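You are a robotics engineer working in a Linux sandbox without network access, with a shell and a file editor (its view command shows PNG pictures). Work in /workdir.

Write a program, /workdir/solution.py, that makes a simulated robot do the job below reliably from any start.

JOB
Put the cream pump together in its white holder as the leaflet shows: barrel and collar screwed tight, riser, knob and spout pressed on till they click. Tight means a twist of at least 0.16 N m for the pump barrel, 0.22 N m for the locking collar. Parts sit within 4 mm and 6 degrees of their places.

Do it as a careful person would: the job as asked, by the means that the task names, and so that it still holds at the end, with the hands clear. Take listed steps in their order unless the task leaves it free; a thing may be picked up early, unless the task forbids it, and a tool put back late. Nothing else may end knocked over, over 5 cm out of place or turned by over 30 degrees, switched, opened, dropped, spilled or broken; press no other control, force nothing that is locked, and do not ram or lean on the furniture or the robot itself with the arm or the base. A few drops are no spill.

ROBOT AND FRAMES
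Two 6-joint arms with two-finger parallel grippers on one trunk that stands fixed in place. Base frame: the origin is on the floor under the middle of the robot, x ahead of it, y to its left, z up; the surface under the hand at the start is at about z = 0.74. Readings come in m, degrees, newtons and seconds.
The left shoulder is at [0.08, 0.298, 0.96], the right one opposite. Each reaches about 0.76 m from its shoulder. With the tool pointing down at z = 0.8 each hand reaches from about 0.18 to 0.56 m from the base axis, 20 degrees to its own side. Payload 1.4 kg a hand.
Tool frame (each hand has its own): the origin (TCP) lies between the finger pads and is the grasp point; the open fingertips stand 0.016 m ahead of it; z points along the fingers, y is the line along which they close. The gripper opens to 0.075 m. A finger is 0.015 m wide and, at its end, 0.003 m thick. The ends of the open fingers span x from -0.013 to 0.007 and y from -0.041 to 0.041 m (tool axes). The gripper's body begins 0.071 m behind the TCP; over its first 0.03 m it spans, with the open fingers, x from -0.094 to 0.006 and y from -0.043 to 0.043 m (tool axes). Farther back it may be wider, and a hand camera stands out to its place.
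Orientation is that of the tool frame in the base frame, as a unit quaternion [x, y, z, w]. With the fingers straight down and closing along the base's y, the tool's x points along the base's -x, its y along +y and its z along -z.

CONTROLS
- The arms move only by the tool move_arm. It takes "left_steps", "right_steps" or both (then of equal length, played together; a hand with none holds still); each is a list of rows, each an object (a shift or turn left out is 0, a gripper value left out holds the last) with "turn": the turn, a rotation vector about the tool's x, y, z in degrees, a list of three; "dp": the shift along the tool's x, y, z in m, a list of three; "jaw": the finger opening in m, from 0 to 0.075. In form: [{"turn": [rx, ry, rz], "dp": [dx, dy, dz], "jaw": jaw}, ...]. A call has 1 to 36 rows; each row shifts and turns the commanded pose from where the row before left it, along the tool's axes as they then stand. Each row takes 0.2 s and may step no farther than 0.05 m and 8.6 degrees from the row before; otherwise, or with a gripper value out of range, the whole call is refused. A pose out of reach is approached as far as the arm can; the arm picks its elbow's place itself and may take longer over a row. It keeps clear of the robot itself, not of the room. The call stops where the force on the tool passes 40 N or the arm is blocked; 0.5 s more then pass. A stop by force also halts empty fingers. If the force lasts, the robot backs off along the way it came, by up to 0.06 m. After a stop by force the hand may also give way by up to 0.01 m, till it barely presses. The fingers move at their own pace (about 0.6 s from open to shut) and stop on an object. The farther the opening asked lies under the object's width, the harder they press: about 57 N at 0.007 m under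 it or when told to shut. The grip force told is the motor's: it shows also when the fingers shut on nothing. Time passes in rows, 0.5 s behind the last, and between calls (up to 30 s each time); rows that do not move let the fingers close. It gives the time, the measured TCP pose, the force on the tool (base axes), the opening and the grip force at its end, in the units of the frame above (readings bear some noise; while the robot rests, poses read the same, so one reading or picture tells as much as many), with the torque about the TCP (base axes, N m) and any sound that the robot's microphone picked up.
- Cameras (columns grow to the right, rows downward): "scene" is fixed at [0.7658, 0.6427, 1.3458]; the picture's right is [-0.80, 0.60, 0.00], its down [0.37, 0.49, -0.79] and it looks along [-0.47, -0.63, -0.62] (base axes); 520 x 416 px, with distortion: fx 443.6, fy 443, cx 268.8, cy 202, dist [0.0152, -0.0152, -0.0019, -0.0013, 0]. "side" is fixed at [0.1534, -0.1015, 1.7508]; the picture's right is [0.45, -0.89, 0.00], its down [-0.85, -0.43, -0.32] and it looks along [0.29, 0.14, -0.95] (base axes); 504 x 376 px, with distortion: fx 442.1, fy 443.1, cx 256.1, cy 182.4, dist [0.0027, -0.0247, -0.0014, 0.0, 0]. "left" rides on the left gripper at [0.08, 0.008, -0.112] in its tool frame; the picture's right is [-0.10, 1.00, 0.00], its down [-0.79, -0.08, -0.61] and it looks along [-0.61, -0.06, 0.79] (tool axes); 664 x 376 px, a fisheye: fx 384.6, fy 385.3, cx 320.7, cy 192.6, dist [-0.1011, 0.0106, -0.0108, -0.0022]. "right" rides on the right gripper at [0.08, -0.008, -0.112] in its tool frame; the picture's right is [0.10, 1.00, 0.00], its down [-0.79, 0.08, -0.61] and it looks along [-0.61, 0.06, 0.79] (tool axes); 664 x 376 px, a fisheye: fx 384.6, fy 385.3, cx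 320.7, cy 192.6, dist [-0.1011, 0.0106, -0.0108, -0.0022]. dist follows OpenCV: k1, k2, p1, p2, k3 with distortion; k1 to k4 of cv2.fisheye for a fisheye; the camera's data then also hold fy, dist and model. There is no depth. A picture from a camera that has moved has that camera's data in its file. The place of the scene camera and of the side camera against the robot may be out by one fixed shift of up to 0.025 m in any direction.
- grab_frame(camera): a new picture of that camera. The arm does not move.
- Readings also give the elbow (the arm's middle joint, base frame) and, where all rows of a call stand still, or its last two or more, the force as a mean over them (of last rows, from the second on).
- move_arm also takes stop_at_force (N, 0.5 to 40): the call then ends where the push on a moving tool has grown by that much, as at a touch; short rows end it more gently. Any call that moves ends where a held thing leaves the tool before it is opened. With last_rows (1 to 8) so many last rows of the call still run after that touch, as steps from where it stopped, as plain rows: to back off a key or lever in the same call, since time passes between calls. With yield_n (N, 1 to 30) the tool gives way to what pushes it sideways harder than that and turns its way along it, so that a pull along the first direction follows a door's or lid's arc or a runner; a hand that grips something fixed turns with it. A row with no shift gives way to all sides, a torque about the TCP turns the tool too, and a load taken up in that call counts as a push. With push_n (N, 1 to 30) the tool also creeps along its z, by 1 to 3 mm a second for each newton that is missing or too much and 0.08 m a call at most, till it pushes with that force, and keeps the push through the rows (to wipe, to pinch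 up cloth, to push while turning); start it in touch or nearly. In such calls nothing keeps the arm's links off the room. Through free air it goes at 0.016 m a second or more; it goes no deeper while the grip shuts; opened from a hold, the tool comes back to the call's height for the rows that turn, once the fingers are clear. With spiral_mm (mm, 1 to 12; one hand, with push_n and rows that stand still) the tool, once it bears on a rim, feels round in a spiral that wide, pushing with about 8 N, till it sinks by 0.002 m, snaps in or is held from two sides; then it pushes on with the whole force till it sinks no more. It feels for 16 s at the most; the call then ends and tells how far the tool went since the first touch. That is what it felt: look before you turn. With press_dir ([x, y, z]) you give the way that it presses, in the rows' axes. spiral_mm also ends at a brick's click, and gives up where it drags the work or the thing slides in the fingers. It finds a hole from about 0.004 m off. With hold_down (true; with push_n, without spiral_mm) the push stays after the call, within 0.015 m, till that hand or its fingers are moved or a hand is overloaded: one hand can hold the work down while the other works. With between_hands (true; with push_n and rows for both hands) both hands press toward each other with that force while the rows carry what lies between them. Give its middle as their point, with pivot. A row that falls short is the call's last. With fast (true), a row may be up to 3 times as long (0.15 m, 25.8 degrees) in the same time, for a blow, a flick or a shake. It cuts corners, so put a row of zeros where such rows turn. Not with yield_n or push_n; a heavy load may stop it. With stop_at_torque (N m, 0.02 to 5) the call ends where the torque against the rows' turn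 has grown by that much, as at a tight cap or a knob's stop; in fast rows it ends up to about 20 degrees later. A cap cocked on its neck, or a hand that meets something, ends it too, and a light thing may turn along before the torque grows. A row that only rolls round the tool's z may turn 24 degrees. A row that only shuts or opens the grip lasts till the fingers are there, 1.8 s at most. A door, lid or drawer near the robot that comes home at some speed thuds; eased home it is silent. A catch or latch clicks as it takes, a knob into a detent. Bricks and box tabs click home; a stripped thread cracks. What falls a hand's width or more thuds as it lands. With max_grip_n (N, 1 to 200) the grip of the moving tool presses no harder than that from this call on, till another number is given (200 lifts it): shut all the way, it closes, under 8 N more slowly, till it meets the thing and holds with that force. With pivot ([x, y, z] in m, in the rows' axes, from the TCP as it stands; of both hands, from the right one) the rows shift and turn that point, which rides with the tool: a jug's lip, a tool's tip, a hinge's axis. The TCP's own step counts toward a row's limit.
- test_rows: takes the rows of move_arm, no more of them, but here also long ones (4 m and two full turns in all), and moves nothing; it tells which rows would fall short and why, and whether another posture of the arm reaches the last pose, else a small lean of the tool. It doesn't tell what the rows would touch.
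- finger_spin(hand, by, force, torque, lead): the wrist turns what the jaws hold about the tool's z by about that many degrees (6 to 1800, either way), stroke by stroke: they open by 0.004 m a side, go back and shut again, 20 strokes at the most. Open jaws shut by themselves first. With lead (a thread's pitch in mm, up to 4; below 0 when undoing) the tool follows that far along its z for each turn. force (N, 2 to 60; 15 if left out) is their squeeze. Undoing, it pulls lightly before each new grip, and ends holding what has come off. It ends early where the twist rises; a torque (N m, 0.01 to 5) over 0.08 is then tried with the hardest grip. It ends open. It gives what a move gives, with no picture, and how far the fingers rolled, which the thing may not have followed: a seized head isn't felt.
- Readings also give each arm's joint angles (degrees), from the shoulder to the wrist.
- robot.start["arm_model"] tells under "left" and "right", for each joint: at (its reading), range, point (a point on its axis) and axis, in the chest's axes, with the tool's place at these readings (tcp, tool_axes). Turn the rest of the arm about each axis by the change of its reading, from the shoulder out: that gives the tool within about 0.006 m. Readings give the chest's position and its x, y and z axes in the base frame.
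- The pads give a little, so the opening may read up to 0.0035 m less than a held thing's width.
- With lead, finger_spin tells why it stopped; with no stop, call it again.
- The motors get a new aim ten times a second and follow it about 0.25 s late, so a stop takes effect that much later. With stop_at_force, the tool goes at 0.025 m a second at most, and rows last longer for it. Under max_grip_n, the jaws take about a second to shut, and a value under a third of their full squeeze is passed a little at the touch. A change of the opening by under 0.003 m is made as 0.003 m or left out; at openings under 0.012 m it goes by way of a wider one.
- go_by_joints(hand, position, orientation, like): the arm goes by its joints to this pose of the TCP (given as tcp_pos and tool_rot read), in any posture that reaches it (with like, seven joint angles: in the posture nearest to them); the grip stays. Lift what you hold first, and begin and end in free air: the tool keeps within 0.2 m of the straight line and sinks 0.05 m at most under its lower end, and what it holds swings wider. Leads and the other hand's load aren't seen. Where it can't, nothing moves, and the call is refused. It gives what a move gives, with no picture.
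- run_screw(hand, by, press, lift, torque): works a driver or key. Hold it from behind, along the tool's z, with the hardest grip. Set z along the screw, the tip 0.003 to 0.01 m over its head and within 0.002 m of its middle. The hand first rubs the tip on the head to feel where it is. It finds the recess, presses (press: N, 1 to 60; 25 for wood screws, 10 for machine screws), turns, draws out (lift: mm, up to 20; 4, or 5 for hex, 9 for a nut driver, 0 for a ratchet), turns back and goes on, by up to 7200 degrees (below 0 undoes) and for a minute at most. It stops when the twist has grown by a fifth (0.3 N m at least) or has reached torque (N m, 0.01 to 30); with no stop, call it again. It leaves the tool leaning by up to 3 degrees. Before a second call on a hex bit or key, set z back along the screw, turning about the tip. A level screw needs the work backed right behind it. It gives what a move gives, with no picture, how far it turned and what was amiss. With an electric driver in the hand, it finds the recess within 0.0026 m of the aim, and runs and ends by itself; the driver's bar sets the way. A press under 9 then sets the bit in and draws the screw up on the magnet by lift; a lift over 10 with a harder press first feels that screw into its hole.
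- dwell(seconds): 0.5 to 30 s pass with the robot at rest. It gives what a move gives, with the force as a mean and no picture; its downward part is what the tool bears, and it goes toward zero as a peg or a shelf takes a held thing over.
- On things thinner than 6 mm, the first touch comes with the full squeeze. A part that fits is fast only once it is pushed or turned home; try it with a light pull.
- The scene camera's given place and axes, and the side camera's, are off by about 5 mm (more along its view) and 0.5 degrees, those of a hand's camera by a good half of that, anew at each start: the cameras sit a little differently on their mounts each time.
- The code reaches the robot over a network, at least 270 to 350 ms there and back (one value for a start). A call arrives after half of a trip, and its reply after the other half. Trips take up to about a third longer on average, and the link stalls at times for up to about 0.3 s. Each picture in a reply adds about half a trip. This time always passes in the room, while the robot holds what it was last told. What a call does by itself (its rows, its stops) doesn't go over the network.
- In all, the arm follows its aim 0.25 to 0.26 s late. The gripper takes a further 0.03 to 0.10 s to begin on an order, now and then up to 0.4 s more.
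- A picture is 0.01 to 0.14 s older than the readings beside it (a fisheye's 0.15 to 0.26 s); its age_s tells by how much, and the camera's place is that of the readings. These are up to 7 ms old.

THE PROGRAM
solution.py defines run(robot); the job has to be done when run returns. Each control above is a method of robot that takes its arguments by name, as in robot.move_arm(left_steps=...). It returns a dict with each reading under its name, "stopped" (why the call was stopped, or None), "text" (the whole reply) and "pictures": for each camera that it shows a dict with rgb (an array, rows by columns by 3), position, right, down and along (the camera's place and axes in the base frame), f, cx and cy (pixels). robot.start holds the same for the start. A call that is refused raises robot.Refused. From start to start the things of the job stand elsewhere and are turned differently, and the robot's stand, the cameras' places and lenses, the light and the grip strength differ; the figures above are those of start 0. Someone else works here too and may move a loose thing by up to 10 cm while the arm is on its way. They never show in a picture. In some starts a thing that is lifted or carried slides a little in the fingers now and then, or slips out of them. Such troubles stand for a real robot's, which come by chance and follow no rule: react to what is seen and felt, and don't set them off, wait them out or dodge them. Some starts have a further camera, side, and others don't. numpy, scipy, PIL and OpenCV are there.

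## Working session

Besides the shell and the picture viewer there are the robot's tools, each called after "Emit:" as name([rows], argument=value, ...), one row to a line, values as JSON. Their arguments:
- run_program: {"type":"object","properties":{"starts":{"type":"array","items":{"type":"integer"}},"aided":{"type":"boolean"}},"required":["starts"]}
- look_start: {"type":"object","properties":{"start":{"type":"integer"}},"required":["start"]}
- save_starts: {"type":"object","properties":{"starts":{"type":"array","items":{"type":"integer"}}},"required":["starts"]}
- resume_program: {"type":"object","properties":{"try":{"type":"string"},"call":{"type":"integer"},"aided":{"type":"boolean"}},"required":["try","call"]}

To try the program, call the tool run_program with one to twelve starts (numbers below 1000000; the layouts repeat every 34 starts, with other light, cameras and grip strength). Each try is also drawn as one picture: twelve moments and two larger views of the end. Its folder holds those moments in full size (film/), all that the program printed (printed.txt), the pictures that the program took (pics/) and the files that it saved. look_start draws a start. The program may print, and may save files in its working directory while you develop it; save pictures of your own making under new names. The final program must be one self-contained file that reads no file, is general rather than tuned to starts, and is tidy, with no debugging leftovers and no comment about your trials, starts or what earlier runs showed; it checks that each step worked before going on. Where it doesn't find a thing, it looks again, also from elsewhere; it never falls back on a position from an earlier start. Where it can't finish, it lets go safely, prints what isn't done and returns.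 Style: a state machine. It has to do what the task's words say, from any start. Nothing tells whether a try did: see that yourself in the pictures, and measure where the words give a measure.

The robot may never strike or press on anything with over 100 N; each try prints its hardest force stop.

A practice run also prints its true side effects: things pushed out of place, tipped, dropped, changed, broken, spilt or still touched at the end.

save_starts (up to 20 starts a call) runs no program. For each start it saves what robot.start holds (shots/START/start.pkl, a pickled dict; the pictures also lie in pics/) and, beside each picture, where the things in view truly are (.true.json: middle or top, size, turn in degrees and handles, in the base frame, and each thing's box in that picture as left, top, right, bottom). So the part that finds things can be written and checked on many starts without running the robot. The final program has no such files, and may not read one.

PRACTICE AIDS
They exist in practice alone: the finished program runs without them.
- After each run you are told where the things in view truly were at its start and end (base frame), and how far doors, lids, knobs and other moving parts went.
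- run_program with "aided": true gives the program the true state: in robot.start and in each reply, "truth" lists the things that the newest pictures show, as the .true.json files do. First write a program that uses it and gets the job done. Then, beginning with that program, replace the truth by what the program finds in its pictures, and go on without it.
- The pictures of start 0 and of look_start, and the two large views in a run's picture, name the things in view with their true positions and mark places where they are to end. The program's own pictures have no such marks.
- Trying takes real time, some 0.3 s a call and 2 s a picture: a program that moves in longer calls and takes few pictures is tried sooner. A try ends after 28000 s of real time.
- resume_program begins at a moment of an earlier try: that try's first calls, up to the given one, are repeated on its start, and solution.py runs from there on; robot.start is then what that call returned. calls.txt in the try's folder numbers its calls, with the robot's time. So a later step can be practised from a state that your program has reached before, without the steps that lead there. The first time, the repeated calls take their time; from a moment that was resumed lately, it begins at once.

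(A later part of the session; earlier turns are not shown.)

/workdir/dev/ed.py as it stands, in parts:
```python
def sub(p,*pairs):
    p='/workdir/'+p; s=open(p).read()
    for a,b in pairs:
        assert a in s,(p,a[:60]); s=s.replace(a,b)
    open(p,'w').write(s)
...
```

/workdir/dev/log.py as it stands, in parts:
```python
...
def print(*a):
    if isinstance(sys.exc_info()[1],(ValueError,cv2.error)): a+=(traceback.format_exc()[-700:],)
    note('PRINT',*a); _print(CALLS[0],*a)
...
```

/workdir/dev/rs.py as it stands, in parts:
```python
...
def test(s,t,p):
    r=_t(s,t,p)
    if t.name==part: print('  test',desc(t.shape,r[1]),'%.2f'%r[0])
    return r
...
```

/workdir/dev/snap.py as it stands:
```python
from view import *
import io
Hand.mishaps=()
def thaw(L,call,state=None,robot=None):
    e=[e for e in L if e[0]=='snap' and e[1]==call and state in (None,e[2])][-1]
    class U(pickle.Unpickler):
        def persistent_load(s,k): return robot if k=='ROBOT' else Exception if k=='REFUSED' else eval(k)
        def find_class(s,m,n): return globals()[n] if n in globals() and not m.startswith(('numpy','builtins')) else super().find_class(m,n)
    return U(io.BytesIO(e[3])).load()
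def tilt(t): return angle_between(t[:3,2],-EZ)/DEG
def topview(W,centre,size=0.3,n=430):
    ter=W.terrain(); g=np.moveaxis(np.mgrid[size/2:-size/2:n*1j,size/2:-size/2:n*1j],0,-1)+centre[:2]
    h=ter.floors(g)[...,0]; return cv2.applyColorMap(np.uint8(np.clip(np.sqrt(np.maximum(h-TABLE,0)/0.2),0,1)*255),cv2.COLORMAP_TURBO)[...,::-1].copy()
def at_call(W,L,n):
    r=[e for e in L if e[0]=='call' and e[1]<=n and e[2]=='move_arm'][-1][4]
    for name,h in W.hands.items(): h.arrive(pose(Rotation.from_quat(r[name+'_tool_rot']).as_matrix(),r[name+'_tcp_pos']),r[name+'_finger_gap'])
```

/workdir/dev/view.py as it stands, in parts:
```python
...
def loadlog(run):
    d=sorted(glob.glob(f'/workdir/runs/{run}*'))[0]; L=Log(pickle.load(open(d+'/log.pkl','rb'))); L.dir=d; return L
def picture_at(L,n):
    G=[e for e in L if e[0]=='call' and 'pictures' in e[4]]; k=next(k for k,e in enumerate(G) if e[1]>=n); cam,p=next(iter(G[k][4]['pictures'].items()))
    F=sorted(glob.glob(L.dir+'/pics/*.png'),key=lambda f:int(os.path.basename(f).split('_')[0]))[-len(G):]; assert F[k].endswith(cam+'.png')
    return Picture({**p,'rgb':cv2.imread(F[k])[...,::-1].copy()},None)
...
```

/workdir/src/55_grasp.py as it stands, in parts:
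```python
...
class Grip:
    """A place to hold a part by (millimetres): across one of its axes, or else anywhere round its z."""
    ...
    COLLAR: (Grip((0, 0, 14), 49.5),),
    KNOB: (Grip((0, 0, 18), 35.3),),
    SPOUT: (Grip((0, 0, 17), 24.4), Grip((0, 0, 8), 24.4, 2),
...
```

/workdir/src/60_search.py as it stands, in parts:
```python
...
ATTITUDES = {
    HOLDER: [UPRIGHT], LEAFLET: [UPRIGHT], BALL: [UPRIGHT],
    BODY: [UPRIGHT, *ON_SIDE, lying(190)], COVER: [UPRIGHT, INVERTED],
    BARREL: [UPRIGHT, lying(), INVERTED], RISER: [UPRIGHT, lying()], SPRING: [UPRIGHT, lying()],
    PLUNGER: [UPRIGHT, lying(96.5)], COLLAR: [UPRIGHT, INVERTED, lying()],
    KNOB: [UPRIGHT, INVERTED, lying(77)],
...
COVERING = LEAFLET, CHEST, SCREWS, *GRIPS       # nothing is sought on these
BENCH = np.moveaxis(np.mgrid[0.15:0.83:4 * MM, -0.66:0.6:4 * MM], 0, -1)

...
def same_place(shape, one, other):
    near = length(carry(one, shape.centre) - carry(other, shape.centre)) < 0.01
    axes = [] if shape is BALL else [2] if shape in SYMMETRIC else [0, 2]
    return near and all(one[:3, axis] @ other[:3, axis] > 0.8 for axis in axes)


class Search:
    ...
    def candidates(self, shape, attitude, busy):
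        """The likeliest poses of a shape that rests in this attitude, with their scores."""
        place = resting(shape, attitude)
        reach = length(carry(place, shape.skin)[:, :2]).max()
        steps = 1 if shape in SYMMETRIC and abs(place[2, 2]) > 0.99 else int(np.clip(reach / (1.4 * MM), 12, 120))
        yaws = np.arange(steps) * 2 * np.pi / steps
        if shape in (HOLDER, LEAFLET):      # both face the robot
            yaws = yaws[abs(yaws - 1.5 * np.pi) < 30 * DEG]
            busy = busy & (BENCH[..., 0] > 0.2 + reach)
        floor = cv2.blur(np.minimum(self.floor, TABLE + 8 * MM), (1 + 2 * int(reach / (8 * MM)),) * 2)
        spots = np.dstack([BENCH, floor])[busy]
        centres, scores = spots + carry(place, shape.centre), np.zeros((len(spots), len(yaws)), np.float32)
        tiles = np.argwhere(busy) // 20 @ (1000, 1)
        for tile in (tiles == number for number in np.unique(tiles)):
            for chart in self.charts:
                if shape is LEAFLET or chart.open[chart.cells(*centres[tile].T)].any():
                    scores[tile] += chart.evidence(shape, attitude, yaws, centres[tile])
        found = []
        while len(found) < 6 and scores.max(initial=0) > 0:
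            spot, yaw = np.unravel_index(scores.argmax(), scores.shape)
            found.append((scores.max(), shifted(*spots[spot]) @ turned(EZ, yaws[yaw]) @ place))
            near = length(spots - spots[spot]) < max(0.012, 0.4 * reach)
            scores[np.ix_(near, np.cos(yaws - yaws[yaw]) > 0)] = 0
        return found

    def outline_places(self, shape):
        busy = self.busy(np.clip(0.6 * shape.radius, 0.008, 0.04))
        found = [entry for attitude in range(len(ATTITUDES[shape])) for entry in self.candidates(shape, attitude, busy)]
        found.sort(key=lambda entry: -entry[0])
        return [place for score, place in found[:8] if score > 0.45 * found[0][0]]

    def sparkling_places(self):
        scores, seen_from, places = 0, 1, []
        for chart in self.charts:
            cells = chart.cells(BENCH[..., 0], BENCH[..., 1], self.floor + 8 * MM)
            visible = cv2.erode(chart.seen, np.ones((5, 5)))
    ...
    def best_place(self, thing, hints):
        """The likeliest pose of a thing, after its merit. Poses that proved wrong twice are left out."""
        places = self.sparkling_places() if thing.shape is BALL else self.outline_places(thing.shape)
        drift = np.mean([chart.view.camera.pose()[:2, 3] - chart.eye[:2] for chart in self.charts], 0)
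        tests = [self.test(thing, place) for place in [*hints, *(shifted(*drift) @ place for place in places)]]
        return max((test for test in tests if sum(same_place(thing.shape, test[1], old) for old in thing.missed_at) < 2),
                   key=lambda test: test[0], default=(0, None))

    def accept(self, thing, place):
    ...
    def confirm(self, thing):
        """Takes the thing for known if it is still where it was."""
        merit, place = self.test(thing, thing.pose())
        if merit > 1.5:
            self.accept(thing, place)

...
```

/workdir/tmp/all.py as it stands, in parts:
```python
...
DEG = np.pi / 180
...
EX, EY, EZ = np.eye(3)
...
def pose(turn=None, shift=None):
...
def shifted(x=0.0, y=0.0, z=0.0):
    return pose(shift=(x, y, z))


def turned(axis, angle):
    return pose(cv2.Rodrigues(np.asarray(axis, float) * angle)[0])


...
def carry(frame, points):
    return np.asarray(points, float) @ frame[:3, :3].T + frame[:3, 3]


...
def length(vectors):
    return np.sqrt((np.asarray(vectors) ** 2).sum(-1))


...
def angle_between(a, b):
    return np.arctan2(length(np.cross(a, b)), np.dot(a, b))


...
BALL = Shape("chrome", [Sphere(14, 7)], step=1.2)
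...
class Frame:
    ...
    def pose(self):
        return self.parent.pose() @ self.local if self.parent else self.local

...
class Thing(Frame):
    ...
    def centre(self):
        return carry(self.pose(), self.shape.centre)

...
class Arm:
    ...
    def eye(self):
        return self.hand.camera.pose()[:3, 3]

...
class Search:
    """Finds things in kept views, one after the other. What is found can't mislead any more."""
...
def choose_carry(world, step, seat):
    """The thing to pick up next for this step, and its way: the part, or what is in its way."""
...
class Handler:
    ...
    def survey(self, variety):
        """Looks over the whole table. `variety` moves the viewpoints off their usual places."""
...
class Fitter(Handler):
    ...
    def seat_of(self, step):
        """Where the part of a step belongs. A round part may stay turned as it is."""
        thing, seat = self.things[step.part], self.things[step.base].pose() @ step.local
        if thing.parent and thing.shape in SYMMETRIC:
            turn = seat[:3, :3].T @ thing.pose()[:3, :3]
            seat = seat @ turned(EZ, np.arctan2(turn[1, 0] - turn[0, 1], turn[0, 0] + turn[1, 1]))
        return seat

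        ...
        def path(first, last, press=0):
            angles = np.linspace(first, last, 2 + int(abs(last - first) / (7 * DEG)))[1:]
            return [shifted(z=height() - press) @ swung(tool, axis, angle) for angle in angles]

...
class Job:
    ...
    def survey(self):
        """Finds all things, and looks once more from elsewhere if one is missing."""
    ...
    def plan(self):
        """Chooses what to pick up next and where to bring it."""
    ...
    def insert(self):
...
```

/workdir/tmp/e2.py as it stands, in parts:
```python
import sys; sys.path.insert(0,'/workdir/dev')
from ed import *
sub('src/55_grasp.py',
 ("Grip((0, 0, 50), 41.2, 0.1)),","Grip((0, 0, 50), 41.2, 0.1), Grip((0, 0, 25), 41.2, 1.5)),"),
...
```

View /workdir/tmp/a.png

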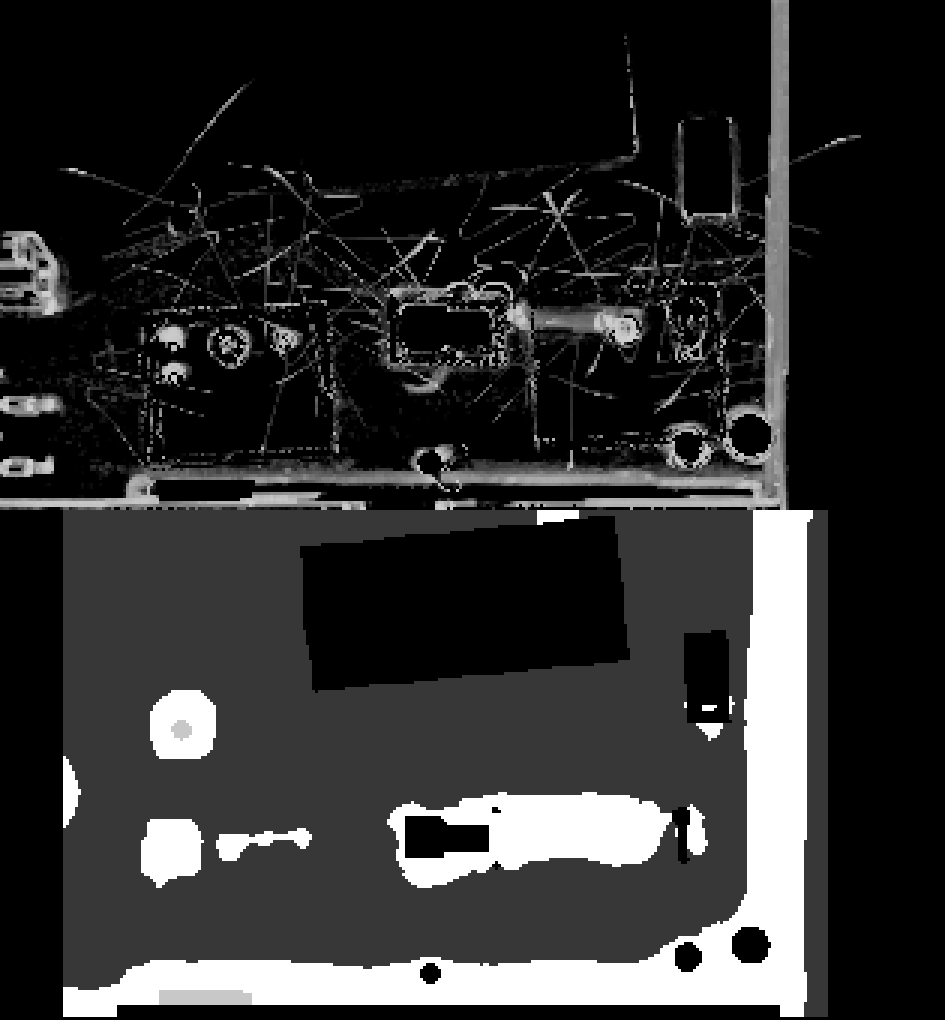

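```bash
cd /workdir && cat > tmp/e1.py <<'E'
import sys; sys.path.insert(0,'/workdir/dev')
from ed import *
sub('src/60_search.py',
('''        found = []
        while len(found) < 6 and scores.max(initial=0) > 0:
            spot, yaw = np.unravel_index(scores.argmax(), scores.shape)
            found.append((scores.max(), shifted(*spots[spot]) @ turned(EZ, yaws[yaw]) @ place))
            near = length(spots - spots[spot]) < max(0.012, 0.4 * reach)
            scores[np.ix_(near, np.cos(yaws - yaws[yaw]) > 0)] = 0
        return found

    def outline_places(self, shape):
        busy = self.busy(np.clip(0.6 * shape.radius, 0.008, 0.04))
        found = [entry for attitude in range(len(ATTITUDES[shape])) for entry in self.candidates(shape, attitude, busy)]
        found.sort(key=lambda entry: -entry[0])
        return [place for score, place in found[:8] if score > 0.45 * found[0][0]]
''','''        found = []
        while len(found) < 6 and scores.max(initial=0) > 0:
            spot, yaw = np.unravel_index(scores.argmax(), scores.shape)
            found.append((scores.max(), shifted(*spots[spot]) @ turned(EZ, yaws[yaw]) @ place))
            near = length(spots - spots[spot]) < max(0.012, 0.4 * reach)
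            scores[np.ix_(near, np.cos(yaws - yaws[yaw]) > 0)] = 0
        return found

    def outline_places(self, shape, tried):
        """The likeliest poses of a shape that aren't near those tried."""
        busy = self.busy(np.clip(0.6 * shape.radius, 0.008, 0.04))
        for place in tried:
            busy &= length(BENCH - carry(place, shape.centre)[:2]) > shape.radius
        attitudes = range(len(ATTITUDES[shape]))
        found = [entry for attitude in attitudes for entry in self.candidates(shape, attitude, busy)]
        found.sort(key=lambda entry: -entry[0])
        return [place for score, place in found[:8] if score > 0.45 * found[0][0]]
'''),
('''        places = self.sparkling_places() if thing.shape is BALL else self.outline_places(thing.shape)
        drift = np.mean([chart.view.camera.pose()[:2, 3] - chart.eye[:2] for chart in self.charts], 0)
        tests = [self.test(thing, place) for place in [*hints, *(shifted(*drift) @ place for place in places)]]
        return max((test for test in tests if sum(same_place(thing.shape, test[1], old) for old in thing.missed_at) < 2),
                   key=lambda test: test[0], default=(0, None))
''','''        def best_of(places):
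            tests = [self.test(thing, place) for place in places]
            return max((test for test in tests
                        if sum(same_place(thing.shape, test[1], old) for old in thing.missed_at) < 2),
                       key=lambda test: test[0], default=(0, None))

        drift = shifted(*np.mean([chart.view.camera.pose()[:2, 3] - chart.eye[:2] for chart in self.charts], 0))
        tried = self.sparkling_places() if thing.shape is BALL else self.outline_places(thing.shape, [])
        best = best_of([*hints, *(drift @ place for place in tried)])
        for _ in range(0 if thing.shape is BALL else 6):        # a long straight edge may fill the list
            if best[0] < CLEARLY and (places := self.outline_places(thing.shape, tried)):
                tried += places
                if (other := best_of(drift @ place for place in places))[0] > CLEARLY:
                    return other
        return best
'''),
('''        if merit > 1.5:
            self.accept''','''        if merit > CLEARLY:
            self.accept'''),
('''BENCH = np.moveaxis''','''CLEARLY = 1.5                                   # a merit that chance hardly gives
BENCH = np.moveaxis'''))
sub('src/55_grasp.py',("KNOB: (Grip((0, 0, 18), 35.3),),","KNOB: (Grip((0, 0, 18), 35.3), Grip((0, 0, 7), 28.6, 4)),"))
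E
python tmp/e1.py; cd dev; time python rs.py 054_start10 355 riser 2>&1 | grep -v cand | tail -42 | cut -c1-60 | paste - - ; for a in "12 1087" "13 1143"; do set -- $a; python b9.py 054_start$1 $2 | head -8; done
```

```text
  test [ 388. -237.  809.] t0 y-87 -2.26	  test [178. 324. 751.] t90 y-92 0.44
  test [178. 324. 751.] t90 y92 0.33	  test [178. 280. 751.] t90 y92 0.26
  test [178. 352. 751.] t90 y92 -0.11	  test [178. 352. 751.] t90 y-92 -0.37
  test [178. 296. 751.] t90 y-92 0.37	  test [ 174. -360.  751.] t90 y-84 -0.95
  test [ 174. -360.  751.] t90 y92 -0.98	  test [ 402. -156.  759.] t90 y-92 2.41
  test [178. 216. 751.] t90 y92 0.20	  test [182. 216. 751.] t90 y-84 0.58
  test [ 402. -152.  759.] t90 y92 1.63	body [391.   3. 769.] t0 y-91
first ball [391.  32. 769.] t0 y-91	second ball [391. -32. 763.] t0 y-91
barrel [392.  32. 819.] t0 y-91	riser [ 401. -156.  759.] t89 y-92
spring [535. 356. 767.] t0 y-0	plunger [210.  24. 779.] t0 y89
cover [ 605. -344.  748.] t1 y-178	collar [ 248. -403.  750.] t0 y-0
knob [ 234. -319.  754.] t16 y0	spout [ 394. -312.  779.] t1 y-86
knob [ 0.516 -0.092  0.754] [ 0.494 -0.001  0.749] []
start min 3.6 n=4
    1 [0. 0. 7.] tilt 29 3.6
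    1 [0. 0. 7.] tilt 28 4.1
    1 [0. 0. 7.] tilt 48 4.5
seat min 0.8 n=401
    0 [ 0.  0. 18.] tilt 40 0.8
    0 [ 0.  0. 18.] tilt 40 0.8
knob [ 0.662 -0.326  0.752] [ 0.542 -0.049  0.749] []
start min 3.6 n=12
    1 [0. 0. 7.] tilt 40 3.6
    1 [0. 0. 7.] tilt 40 3.7
    1 [0. 0. 7.] tilt 40 4.1
seat min 0.9 n=319
    0 [ 0.  0. 18.] tilt 50 1.1
    0 [ 0.  0. 18.] tilt 50 1.2
real	0m22.235s
user	0m22.083s
sys	0m0.253s
```

```bash
cd /workdir/dev && cat b12.py; cat > b13.py <<'E'
"b13.py RUN call : the plan"
from snap import *
import time
L=loadlog(sys.argv[1]); J=thaw(L,int(sys.argv[2]),'plan'); W=J.world; t0=time.time()
for h in W.hands.values(): h.mishaps=()
t,c=choose_carry(W,J.step,J.fitter.seat_of(J.step))
print(t.name,c.hand.name,'%.1f'%c.cost,c.grasp.point*1e3,'tilt %.0f'%tilt(t.pose()@c.grasp.tool),'to_seat',c.to_seat,'relay',[(r.grasp.point*1e3,round(tilt(r.goal@r.grasp.tool))) for r in c.relay],'goal',c.goal[:3,3],'t%.0f'%(angle_between(c.goal[:3,2],EZ)/DEG),'%.0fs'%(time.time()-t0))
E
for a in "12 1087" "13 1143"; do set -- $a; python b13.py 054_start$1 $2 2>&1 | tail -1; done
cat > rs2.py <<'E'
"rs2.py RUN.. : replay first surveys; tell where the result differs from the run's, and low merits"
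from snap import *
import re,time
def one(run):
    L=loadlog(run); C={e[1]:e for e in L if e[0]=='call'}
    call=[e for e in L if e[0]=='snap' and e[2]=='survey'][0][1]; nxt=[e for e in L if e[0]=='snap' and e[2]=='plan'][0][1]
    class Robot:
        Refused=KeyError; n=call
        def nxt(s,kind):
            s.n+=1
            if C[s.n][2]!=kind: raise StopIteration
            return C[s.n][4]
        def move_arm(s,**k): return {**s.nxt('move_arm'),'text':''}
        def grab_frame(s,camera):
            r=s.nxt('grab_frame'); return {'pictures':{camera:{**r['pictures'][camera],'rgb':picture_at(L,s.n).rgb}}}
    job=thaw(L,call,'survey',Robot()); old=thaw(L,nxt,'plan'); low.clear(); t0=time.time()
    try: job.survey()
    except StopIteration: print(run,'diverged')
    bad=[(n,t.known and (t.centre()*1e3).round(),(old.things[n].centre()*1e3).round()) for n,t in job.things.items() if not t.known or length(t.centre()-old.things[n].centre())>0.008]
    print(run,'%.0fs'%(time.time()-t0),low,bad,flush=True)
low=[]; _b=Search.best_place
def bp(s,t,h):
    r=_b(s,t,h)
    if r[0]<2.5 and t.shape is not BALL: low.append((t.name,round(r[0],1)))
    return r
Search.best_place=bp
for r in sys.argv[1:]: one(r)
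E
ls ../runs | grep -E "^05[124]" > ../tmp/l.txt; (head -17 ../tmp/l.txt | xargs python rs2.py > ../tmp/o1.txt 2>&1 &) ; tail -n +18 ../tmp/l.txt | timeout 560 xargs python rs2.py > ../tmp/o2.txt 2>&1; cat ../tmp/o1.txt ../tmp/o2.txt | cut -c1-220
```

```text
"b12.py RUN : plans for parts in odd attitudes"
from snap import *
L=loadlog(sys.argv[1]); rng=np.random.default_rng(1)
for part in sys.argv[2].split(','):
    n=[e[1] for e in L if e[0]=='note' and e[2].startswith('== plan '+part)][0]
    for att in range(1,len(ATTITUDES[SHAPES[part]])):
      for k in range(int(sys.argv[3])):
        J=thaw(L,n,'plan'); W=J.world; t=W.things[part]; J.fitter.refresh(); P=Planner(W,t); pl=resting(t.shape,att)
        spots=P.free_spots(0.045,[]); s=spots[rng.integers(len(spots))]+np.r_[rng.uniform(-.01,.01,2),0]
        t.reset(None,shifted(*s)@turned(EZ,rng.uniform(0,7))@pl); t0=time.time()
        c=Planner(W,t).to_seat(J.step,J.fitter.seat_of(J.step))
        g=lambda c:'%s %s'%(c.hand.name[0],(c.grasp.point*1e3).round())
        print(part,att,(s*1e3).round(),'cost %.1f'%c.cost,g(c),'tilt %.0f>%.0f'%(tilt(t.pose()@c.grasp.tool),tilt(c.goal@c.grasp.tool)),'seat' if c.to_seat else 'stop %.1f'%c.goal[2,2],
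              'RELAY %s %.0f at %s'%(g(c.relay[0]),tilt(c.relay[0].goal@c.relay[0].grasp.tool),(carry(c.goal,t.shape.centre)*1e3).round()) if c.relay else '','%.0fs'%(time.time()-t0),flush=True)
knob right 13.4 [0. 0. 7.] tilt 29 to_seat True relay [(array([ 0.,  0., 18.]), 40), (array([ 0.,  0., 18.]), 37)] goal [ 0.296 -0.01   1.047] t72 10s
knob right 14.9 [0. 0. 7.] tilt 30 to_seat True relay [(array([ 0.,  0., 18.]), 60), (array([ 0.,  0., 18.]), 17)] goal [ 0.357 -0.01   1.053] t107 15s
Still running in the background as job /tmp/bash_jobs.1000/0704cf235d87 (pid 5196).
```

```bash
cd /workdir && cat src/72_join.py src/50_arm.py
```

```text
# ---------------------------------------------------------------------------------------------
# Skills: fitting a part into the pump.
# ---------------------------------------------------------------------------------------------

PITCH = 3 * MM
HOVER = 8 * MM  # over the highest point that a part could touch
TIGHT = 0.7     # N m as read, which includes up to 0.2 N m of the joints' friction
SPIRAL_ANGLES = np.sqrt(np.arange(48) * 4 * np.pi)
SPIRAL = np.c_[np.cos(SPIRAL_ANGLES), np.sin(SPIRAL_ANGLES), 0 * SPIRAL_ANGLES] * SPIRAL_ANGLES[:, None] * 0.19 * MM
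NEARBY = np.mgrid[-16:17, -16:17, 0:1].reshape(3, -1).T * 0.25 * MM


def swung(tool, point, angle):
    return about(point, turned(EZ, angle)) @ tool


def gleam(picture, centre, radius):
    """How much brighter than its surroundings a ring about this point is, in grey levels."""
    grey = np.float32(patch_of(picture, centre, 24)[0]).mean(-1)
    bright = cv2.morphologyEx(grey, cv2.MORPH_TOPHAT, cv2.getStructuringElement(cv2.MORPH_ELLIPSE, (9, 9)))
    ring = 24 + (NEARBY[:, None] / MM + radius * round_about(1, 0.3))[..., :2]
    return np.median(sample(bright, ring), 1).max()


class Fitter(Handler):
    def __init__(self, robot):
        super().__init__(robot)
        self.built = []

    def suppose_seated(self, step, least=(0, 0, 0)):
        """Takes a part to be on its seat to within its play, or to within `least` if that is more."""
        thing, (turn, sideways, height) = self.things[step.part], np.maximum(step.play, least)
        thing.reset(self.things[step.base], step.local)
        thing.doubt((turn, turn, min(turn, 1)), (sideways, sideways, height))

    def refresh(self):
        """Any work on the pump may shift its parts within their play."""
        for step in self.built:
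            self.suppose_seated(step)

    def seat_of(self, step):
        """Where the part of a step belongs. A round part may stay turned as it is."""
        thing, seat = self.things[step.part], self.things[step.base].pose() @ step.local
        if thing.parent and thing.shape in SYMMETRIC:
            turn = seat[:3, :3].T @ thing.pose()[:3, :3]
            seat = seat @ turned(EZ, np.arctan2(turn[1, 0] - turn[0, 1], turn[0, 0] + turn[1, 1]))
        return seat

    def offset(self, step):
        """Where the part is, from its seat."""
        return carry(inverse(self.seat_of(step)), self.things[step.part].pose()[:3, 3])

    def height(self, step):
        return self.offset(step)[2]

    def tipping(self, step):
        """How far its tilt lifts the part's edge. A rim may have tipped it in the fingers."""
        thing = self.things[step.part]
        slope = self.seat_of(step)[:3, 2] @ thing.pose()[:3, :2]
        return (thing.shape.skin[:, :2] @ slope).max()

    def offer(self, arm, step, attempt):
        """Holds the part just over its opening, while the other hand's camera looks on."""
        ring = round_about(0.02, 0.016) * 0.02
        points = carry(self.seat_of(step), np.vstack([ring + EZ * (step.clear + z) * MM for z in (-25, 25)]))
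        thing, base = arm.load, self.things[step.base]
        self.look(arm, base, thing)
        if thing.shape is not BALL and self.watch(arm.partner, points, [base, thing], crosswise(arm.eye(), points), 8 * attempt):
            thing.doubt(2 * MM / thing.shape.radius / DEG, 0.5)     # its tilt shows best from the side
            self.look(arm.partner, base, thing)
        self.align(arm, step, step.clear * MM + HOVER)

    def compare(self, arm, step):
        """Looks at the held part and its base. Tells by how much the belief was off."""
        before, base = self.offset(step), self.things[step.base]
        if self.look(arm, base, arm.load)[1].absent:
            self.check_hold(arm)
        if not arm.partner.parked():
            self.look(arm.partner, base, arm.load)
        return length((self.offset(step) - before)[:2])

    def align(self, arm, step, height):
        """Brings the part to this height over its seat, by sight."""
        def settle():
            arm.settle(arm.tool_for(self.seat_of(step) @ shifted(z=height)), point=arm.load.local[:3, 3], tries=3)

        for _ in range(3):
            settle()
            if self.compare(arm, step) < 0.7 * MM:
                break
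        settle()

    def withdraw(self, arm, step):
        arm.ease()
        arm.push(EZ * ((step.clear + 15) * MM - self.height(step)), step=8 * MM)
        arm.trim()
        self.check_hold(arm)

    def lower(self, arm, step):
        """Lowers the part, and feels for the opening wherever it is caught on a rim."""
        searches, overshoot = 0, 0 if step.gleam else 3 * MM
        for _ in range(50):
            left = self.height(step) - step.low * MM
            depth = min(6 * MM, max(left, 0) + overshoot)
            if arm.push(EZ * (arm.strain()[2] - depth), step=3 * MM):
                break
            if self.height(step) < (step.low + 3) * MM:
                if depth < 6 * MM or arm.strain()[2] > 3 * MM:
                    return True
            elif arm.strain()[2] > 4 * MM:
                searches += 1
                if searches > 4 or not (self.feel if step.base == "holder" else self.peck)(arm, step):
                    break
        return False

    def feel(self, arm, step):
        """Slides the part over the rim in a spiral, pressing lightly, till it sinks."""
        rim = self.height(step)
        offset = (self.seat_of(step) - arm.load.pose())[:3, 3] * (1, 1, 0)
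        middle = shifted(*(arm.strain() + offset - 3.2 * MM * EZ)) @ arm.command
        for piece in np.array_split(SPIRAL, 8):
            if arm.play([shifted(*shift) @ middle for shift in piece]):
                return False
            if self.height(step) < rim - 1.8 * MM:
                arm.push(arm.strain() * (1, 1, 0))
                return True
        return False

    def peck(self, arm, step):
        """Takes a new look, and then sets the part down on the likeliest spot of the rim that is
        left, till it sinks. Sliding would rock the pump."""
        touch = arm.hand.reading[2, 3]
        arm.push(EZ * (arm.strain()[2] + 5 * MM))
        self.compare(arm, step)
        tipped = 0.65 * self.tipping(step)
        self.align(arm, step, self.height(step) + tipped)
        rim = self.height(step) + touch + tipped - arm.hand.reading[2, 3]
        odds, bias = np.exp(-0.5 * (length(NEARBY) / (1.5 * MM)) ** 2), 0
        for _ in range(24):
            aim = NEARBY[odds.argmax()]
            place = self.seat_of(step) @ shifted(*(aim - bias + rim * EZ))
            over = arm.hand.reading_at(arm.posture_for(arm.tool_for(place)))
            lifted = shifted(z=over[2, 3] + 5 * MM - arm.command[2, 3]) @ arm.command
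            if arm.play([lifted] + [shifted(z=rise * MM) @ over for rise in (5, 2, -1, -3, -5)]):
                return False
            if self.height(step) < rim - 1.5 * MM and arm.strain()[2] < 3 * MM:
                return True
            landed = self.offset(step) * (1, 1, 0)
            odds *= 1 - 0.8 * np.exp(-0.5 * (length(NEARBY - landed) / (0.8 * MM)) ** 2)
            bias += 0.3 * (landed - aim)
        return False

    def free_arc(self, arm, tool, axis):
        """How far the open hand can turn about an upright through this point, clockwise and back."""
        angles = np.arange(-150, 151, 5) * DEG
        postures = arm.hand.kinematics.solve(np.array([swung(tool, axis, angle) for angle in angles]))
        free = arm.hand.leeway(postures) > 3 * DEG
        terrain = self.world.terrain([arm.load], arm.partner.hand)
        free[free] = terrain.room(arm.hand, postures[free], arm.grasp.opening - 2 * MM) > -1 * MM
        return [sign * 5 * DEG * np.argmin(np.r_[free[30 + sign::sign], False]) for sign in (-1, 1)]

    def grip_anew(self, arm, step, tools):
        """Opens the fingers, swings them back a little above these poses, and shuts them in the last."""
        thing = arm.load
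        arm.jaws(arm.grasp.opening - 2 * MM)
        thing.attach(self.things[step.base])
        if arm.glide(*(shifted(z=3 * MM) @ tool for tool in tools)) or length(arm.strain()) > 12 * MM:
            raise Setback(f"the {arm.name} hand met something")
        arm.trim()
        arm.settle(tools[-1], 1 * MM, tries=2)
        if not arm.grasp.holds_at(arm.jaws(SHUT)):
            raise Setback(f"missed the {thing.name}")
        thing.reset(arm.hand, seen(arm.hand, thing))

    def screw(self, arm, step):
        """Turns the part clockwise about its axis, stroke by stroke. What it clamps may bind on the
        way and comes free when the grip is renewed, so it has to get tight twice at one angle."""
        arm.partner.park()
        seat = self.seat_of(step)
        self.refresh()
        tool, axis, top = arm.tool_for(seat), seat[:3, 3], min(self.height(step), step.low * MM)
        end, start = self.free_arc(arm, shifted(z=top / 2) @ tool, axis)
        if start - end < 20 * DEG:
            raise Setback(f"no room to turn the {step.part}")
        angle, turned_by, torque, careful, tight_at = 0, 0, 0, 0, -np.inf

        def height():
            return max(top - turned_by / (2 * np.pi) * PITCH, 0)

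        def path(first, last, press=0):
            angles = np.linspace(first, last, 2 + int(abs(last - first) / (7 * DEG)))[1:]
            return [shifted(z=height() - press) @ swung(tool, axis, angle) for angle in angles]

        while torque < TIGHT or turned_by - tight_at > 25 * DEG:
            careful = 4 if torque > 0.23 else careful - 1
            piece = (1.5 if torque > 0.5 else 2.5 if careful > 0 else 7 if height() < 0.2 * MM else 16) * DEG
            if torque >= TIGHT:
                tight_at = turned_by
            if torque >= TIGHT or angle - piece < end:
                arm.glide(*path(angle, angle))
                self.grip_anew(arm, step, path(angle, start))
                angle = start
            if arm.glide(*path(angle, angle - piece, 5 * MM)) or turned_by > 4.5 * 2 * np.pi:
                raise Setback(f"the {step.part} does not get tight")
            angle, turned_by, torque = angle - piece, turned_by + piece, arm.torque_about(axis)

    def press(self, arm, step):
        """Pushes the part down harder and harder till it clicks. The wrist gives way under the
        load and would tip the pump over, so the command is moved against that."""
        hand = arm.hand
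        for _ in range(30):
            if arm.clicked or arm.force()[2] > 34 or self.height(step) < -12 * MM:
                break
            place = arm.load.pose()
            upright = self.seat_of(step) @ shifted(z=self.height(step))
            back = blend(place, upright, 0.7) @ inverse(place) @ hand.pose()
            rates = hand.kinematics.rates(hand.posture())
            give = rates[3:].T @ (hand.pose()[2, :3] * -1.5) / STIFFNESS
            give += np.linalg.solve(rates, to_twist(inverse(hand.pose()) @ back))
            if arm.play([hand.nominal.forward(hand.nominal.solve(arm.command, 0) + give)]):
                break
        if not arm.clicked:
            raise Setback(f"the {step.part} does not click")

    def misfit(self, step):
        """How far the part is off its seat: sideways, in height, and in angle."""
        twist = to_twist(inverse(self.seat_of(step)) @ self.things[step.part].pose())
        return length(twist[3:5]), abs(twist[5]), length(twist[:3])

    def seated(self, step):
        (sideways, height, angle), (turn, _, rise) = self.misfit(step), step.play
        return sideways < 3.5 * MM and height < 3 * max(rise, 1) * MM and angle < max(3 * turn, 5) * DEG

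    def measure(self, arm, step):
        """Looks from one side after another where the part that was let go has come to rest, till
        it is seen on its seat. Tells whether it is seen at all."""
        thing, base = self.things[step.part], self.things[step.base]
        self.refresh()
        self.suppose_seated(step)
        if step.gleam:
            arm.partner.park()
            return self.peers_in(arm, step)
        points, found = thing.landmarks(), None
        for attempt in range(arm.partner.parked(), 4):
            self.suppose_seated(step, (1.5, 1, 3.5))
            if attempt:
                arm.partner.park()
                self.watch(arm, points, [thing], crosswise(arm.eye(), points), 3 * attempt - 3)
            _, fit = self.look(arm if attempt else arm.partner, base, thing)
            if fit.share > GOOD_FIT and thing.height_doubt() < 1.5 * MM:
                found = thing.local
                if self.seated(step):
                    return True
        if found is not None:
            thing.local = found
        return found is not None

    def peers_in(self, arm, step):
        """Looks straight down into the opening for the gleam of the part."""
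        thing, (radius, height) = self.things[step.part], step.gleam
        top = EZ * height * MM
        for attempt in range(3):
            points = carry(thing.pose(), top + radius * MM * round_about(1, 1))
            self.watch(arm, points, [thing], lambda views: 30 * (1 + views[:, 2]), 3 * attempt)
            view = View(self.world, arm.hand, arm.picture())
            self.world.learn(view, self.things[step.base])
            if gleam(view.picture, carry(seen(view.camera, thing), top), radius) > 20:
                return True
        return False


# ---------------------------------------------------------------------------------------------
# Moving an arm.
# ---------------------------------------------------------------------------------------------

class Setback(Exception):
    """Something did not go as planned, and the step has to be tried anew."""


OPEN, SHUT = 0.075, 0.0


def joint_line(start, end, step=5 * DEG):
    count = 1 + int(abs(end - start).max() / step)
    return np.linspace(start, end, count + 1)[1:]


class Arm:
    def __init__(self, robot, world, hand):
        self.robot, self.world, self.hand, self.name = robot, world, hand, hand.name
        self.command, self.reply = hand.reading, robot.start
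        self.halted = self.clicked = False
        self.partner = self.load = self.grasp = self.origin = None
        self.parking = np.array([45 * hand.side, -12, 108, 66, 0, 0]) * DEG

    def call(self, control, **arguments):
        reply = self.reply = getattr(self.robot, control)(**arguments)
        for name, hand in self.world.hands.items():
            turn = Rotation.from_quat(reply[name + "_tool_rot"]).as_matrix()
            hand.arrive(pose(turn, reply[name + "_tcp_pos"]), reply[name + "_finger_gap"])
        self.halted = bool(reply["stopped"]) or "out of reach" in reply["text"]
        if self.halted:
            self.command = self.hand.reading
        self.clicked |= "snap" in str(reply.get("heard"))
        if self.load and self.hand.gap < 5 * MM:
            thing, self.load = self.load, None
            thing.lose()
            raise Setback(f"the {thing.name} slipped out of the fingers")

    def force(self):
        return np.array(self.reply[self.name + "_force"])

    def torque_about(self, point):
        """The torque with which the tool turns clockwise about an upright through this point."""
        lever = self.hand.pose()[:3, 3] - point
        return (self.reply[self.name + "_wrist_torque"] + np.cross(lever, self.force()))[2]

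    def tool_for(self, place):
        """The tool pose that brings the held thing to this pose."""
        return place @ inverse(self.load.local)

    def play(self, commands, step=0.04, jaw=None, rest=0, **options):
        """Sends the command through these poses. Tells whether it was halted on the way."""
        rows = []
        for goal in commands:
            whole = to_twist(inverse(self.command) @ goal)
            count = 1 + int(max(length(whole[:3]) / (8 * DEG), length(whole[3:]) / step))
            for remaining in range(count, 0, -1):
                twist = to_twist(inverse(self.command) @ goal) / remaining
                self.command = self.command @ from_twist(twist)
                rows.append({"turn": (twist[:3] / DEG).tolist(), "dp": twist[3:].tolist()})
        rows += [{"turn": [0, 0, 0], "dp": [0, 0, 0]} for _ in range(rest)]
        if jaw is not None:
            rows[0]["jaw"] = float(np.clip(jaw, SHUT, OPEN))
        for first in range(0, len(rows), 36):
            options[self.name + "_steps"] = rows[first:first + 36]
            self.call("move_arm", **options)
            if self.halted:
                break
        return self.halted

    def strain(self):
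        """How far the tool is held off its command, in base axes. The arm acts like a spring."""
        return self.hand.reading[:3, 3] - self.command[:3, 3]

    def trim(self, share=0.6):
        """In free air, takes what the tool is off its command for an error of the joints."""
        self.command = blend(self.command, self.hand.reading, share)

    def posture_for(self, tool):
        posture = self.hand.kinematics.solve(tool)
        if self.hand.leeway(posture) < 0:
            raise Setback(f"out of the {self.name} arm's reach")
        return posture

    def glide(self, *tools, **options):
        """Moves through these true poses in straight lines."""
        return self.play([self.hand.reading_at(self.posture_for(tool)) for tool in tools], **options)

    def push(self, shift, **options):
        """Shifts the command from where it stands, along the true axes of the base."""
        goal = self.hand.reading_at(self.posture_for(shifted(*shift) @ self.hand.pose()))
        return self.play([goal @ inverse(self.hand.reading) @ self.command], **options)

    def settle(self, tool, within=0.6 * MM, point=(0, 0, 0), tries=5):
        """Glides through free air till this point of the tool is there (its height matters less),
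        or till the tool bears on something."""
        for _ in range(tries):
            miss = (carry(tool, point) - carry(self.hand.pose(), point)) * (1, 1, 0.4)
            turn = to_twist(inverse(self.hand.pose()) @ tool)[:3]
            if length(miss) < within and length(turn) < 0.7 * DEG or self.force()[2] > 11:
                break
            if self.glide(tool, step=0.015) or length(self.strain()) > 8 * MM:
                raise Setback(f"the {self.name} hand met something")
            self.trim()

    def jaws(self, gap, **options):
        self.play([self.command], jaw=gap, **options)
        return self.hand.gap

    def ease(self):
        """Stops pressing."""
        if length(self.strain()) > 2 * MM:
            self.play([self.hand.reading], step=5 * MM)

    def release(self, support):
        """Leaves the held thing on another or on the table, and lifts the hand clear."""
        self.ease()
        self.load.attach(support)
        self.load = None
        self.jaws(self.hand.gap + 0.011)
        self.follow(self.way_up(self.hand.posture())[1:3])

    def back_off(self):
        """Lifts the empty hand out from among things."""
        self.ease()
        way = self.way_up(self.hand.posture())
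        if len(way) > 1 and self.world.terrain().room(self.hand, way[:1], self.hand.gap) < 5 * MM:
            self.follow(way[1:3])

    def way_up(self, posture):
        """Postures above this one, 20 mm apart, with the tool leaning out where it has to."""
        kinematics, way = self.hand.kinematics, [posture]
        leans = [turned((np.sin(posture[0]), -np.cos(posture[0]), 0), lean * DEG) for lean in range(25)]
        while len(way) < 13:
            tool = shifted(z=0.02) @ kinematics.forward(way[-1])
            postures = kinematics.solve(np.array([about(tool[:3, 3], lean) @ tool for lean in leans]))
            fine = self.hand.leeway(postures) > min(3 * DEG, self.hand.leeway(way[-1]))
            if not fine.any() or tool[2, 3] > 1.08:
                break
            way.append(postures[fine.argmax()])
        return np.array(way)

    def route(self, goal, jaw=None):
        """Two lists of postures that lead to the goal: up, and then across and down while the
        fingers go to `jaw`. None if all ways are blocked."""
        terrain = self.world.terrain([self.load], self.partner.hand)
        load, gap = self.load and (self.load.shape, self.load.local), self.hand.gap
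        gaps = [gap] if jaw is None or abs(jaw - gap) < 3 * MM else np.linspace(gap, jaw, 3)

        def room(postures, openings):
            return np.min([self.hand.spacing(postures, self.partner.hand),
                           *(terrain.room(self.hand, postures, opening, load) for opening in openings)], 0)

        def passable(way, openings):
            rooms = room(way, openings)
            return np.flatnonzero(np.minimum.accumulate(rooms) >= min(rooms[0], 0) - 2 * MM)

        up, down = self.way_up(self.hand.posture()), self.way_up(goal)
        pairs = sorted(itertools.product(passable(up, gaps[:1]), passable(down, gaps)), key=sum)
        leaving, arriving = room(up, gaps), room(down, gaps)
        for need, (rise, fall) in itertools.product((12 * MM, 5 * MM, 0), pairs):
            if (min(leaving[rise], arriving[fall]) >= need
                    and room(joint_line(up[rise], down[fall], 2 * DEG), gaps).min() >= need):
                first = int(np.argmax(np.minimum.accumulate(leaving[rise::-1])[::-1] >= need))
                way = [*up[1:rise + 1], *joint_line(up[rise], down[fall]), *down[:fall][::-1]]
                return way[:first * (len(gaps) > 1)], way[first * (len(gaps) > 1):]
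        return None

    def go(self, goal, jaw=None):
        """Goes to a posture through free air, if there is a way."""
        route = self.route(goal, jaw)
        if route:
            if route[0]:
                self.follow(route[0])
            self.follow(route[1], jaw=jaw)
            if jaw is not None and abs(self.hand.gap - jaw) > 6 * MM:
                self.jaws(jaw)
        return route is not None

    def travel(self, goal, jaw=None):
        """Goes to a posture, after the other arm has made way if it must."""
        if not self.go(goal, jaw):
            self.partner.park()
            if not self.go(goal, jaw):
                raise Setback(f"no free way for the {self.name} arm")

    def follow(self, postures, **options):
        if self.play([self.hand.reading_at(posture) for posture in postures], rest=2, **options):
            raise Setback(f"the {self.name} arm was stopped")
        self.trim(0.8)

    def above(self, tool, gap, need):
        """The lowest posture over this pose at which the empty hand has that much room."""
        way = self.way_up(self.posture_for(tool))
        roomy = self.world.terrain().room(self.hand, way, gap) > need
        return way[roomy.argmax() if roomy.any() else -1]

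    def parked(self):
        return bool(abs(self.hand.posture() - self.parking).max() < 5 * DEG)

    def park(self):
        """Goes out of the way, if need be after the other arm."""
        if not (self.parked() or self.go(self.parking) or self.partner.load):
            self.partner.go(self.partner.parking)
            self.go(self.parking)

    def eye(self):
        return self.hand.camera.pose()[:3, 3]

    def picture(self):
        data = self.robot.grab_frame(camera=self.name)["pictures"][self.name]
        self.hand.arrive(camera_pose(data) @ inverse(self.hand.mount), self.hand.gap)
        return Picture(data, self.hand.gap)
```

```bash
cd /workdir && sleep 45; cat tmp/o1.txt tmp/o2.txt | cut -c1-220
```

```text
Traceback (most recent call last):
  File "/workdir/dev/rs2.py", line 27, in <module>
    for r in sys.argv[1:]: one(r)
                           ~~~^^^
  File "/workdir/dev/rs2.py", line 5, in one
    L=loadlog(run); C={e[1]:e for e in L if e[0]=='call'}
  File "/workdir/dev/view.py", line 5, in loadlog
    d=sorted(glob.glob(f'/workdir/runs/{run}*'))[0]; L=Log(pickle.load(open(d+'/log.pkl','rb'))); L.dir=d; return L
                                                                       ~~~~^^^^^^^^^^^^^^^^^^^
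FileNotFoundError: [Errno 2] No such file or directory: '/workdir/runs/051_start108/log.pkl'
052_start141 46s [('spring', np.float64(2.2)), ('spring', np.float64(2.2))] []
052_start142 58s [('collar', np.float64(2.2)), ('spring', np.float64(0.8)), ('spring', np.float64(0.8))] []
052_start143 53s [] []
052_start144 51s [('spout', np.float64(2.3)), ('collar', np.float64(2.4)), ('barrel', np.float64(1.9)), ('spring', np.float64(2.3)), ('spring', np.float64(2.3))] []
052_start145 48s [('spring', np.float64(2.2)), ('spring', np.float64(2.3))] []
052_start146 60s [('spring', np.float64(1.3)), ('spring', np.float64(1.3))] []
052_start147 44s [('spring', np.float64(1.7)), ('spring', np.float64(1.7))] []
054_start10 45s [('knob', np.float64(2.1)), ('barrel', np.float64(2.5)), ('spring', np.float64(1.6)), ('spring', np.float64(1.6))] []
054_start11 44s [('spring', np.float64(1.7)), ('spring', np.float64(1.7))] []
054_start12 45s [('spring', np.float64(1.5)), ('spring', np.float64(1.6))] []
```

```bash
cd /workdir/dev && sed -i 's/low.append((t.name,round(r\[0\],1)))/low.append("%s %.1f"%(t.name,r[0]))/' rs2.py && (sed -n 2,10p ../tmp/l.txt | xargs python rs2.py > ../tmp/o1.txt 2>&1 &) ; (sed -n '11,17p;28,29p' ../tmp/l.txt | timeout 570 xargs python rs2.py > ../tmp/o2.txt 2>&1); sleep 5; cat ../tmp/o1.txt ../tmp/o2.txt | cut -c1-220
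```

```text
051_start109 50s [] []
051_start110 49s ['barrel 2.3'] []
051_start112 57s ['knob 2.4', 'spring 1.4', 'spring 1.4'] []
051_start113 45s ['spring 1.9', 'spring 1.9'] []
051_start114 66s ['spring 1.1', 'spring 1.1'] []
051_start115 57s ['spring 1.1', 'spring 1.2'] []
051_start122 39s ['spring 1.8', 'spring 1.8'] []
051_start123 43s [] []
051_start125 66s ['spring 1.4', 'spring 1.4'] []
051_start130 48s ['spring 1.9', 'spring 1.9'] []
051_start132 57s ['spring 1.5', 'spring 1.5'] []
052_start136 52s ['spring 2.2', 'spring 2.2'] []
052_start137 49s ['spring 1.9', 'spring 2.0'] []
052_start138 48s ['spring 1.9', 'plunger 2.1', 'spring 1.9'] []
052_start139 41s ['barrel 2.3', 'spring 1.8', 'spring 1.8'] []
052_start140 66s ['barrel 1.3', 'spring 1.4', 'spring 1.4'] []
054_start13 68s ['spring 0.4', 'spring 0.4', 'spring 0.6'] []
054_start4 61s ['barrel 2.5', 'spring 1.4', 'spring 1.4'] []
```

```bash
cd /workdir
grep -c CLEARLY src/60_search.py; grep -n "KNOB: (Grip" src/55_grasp.py; cat build.sh; ./build.sh dev/log.py && cd dev && time python mock.py 032_start34 2>&1 | tail -5
```

```text
4
25:    KNOB: (Grip((0, 0, 18), 35.3), Grip((0, 0, 7), 28.6, 4)),
#!/bin/sh
# ./build.sh -> final ; ./build.sh dev/x.py -> with hooks and that run()
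cd /workdir
if [ -z "$1" ]; then cat src/*.py > solution.py; else cat src/*.py dev/hooks.py "$@" > solution.py; fi
python -c "import solution" && wc -l solution.py
2890 solution.py
The collar is in place.
The knob is in place.
The spout is in place.
The pump is together.
032_start34 478 36s 
real	0m36.181s
user	0m35.353s
sys	0m0.815s
```

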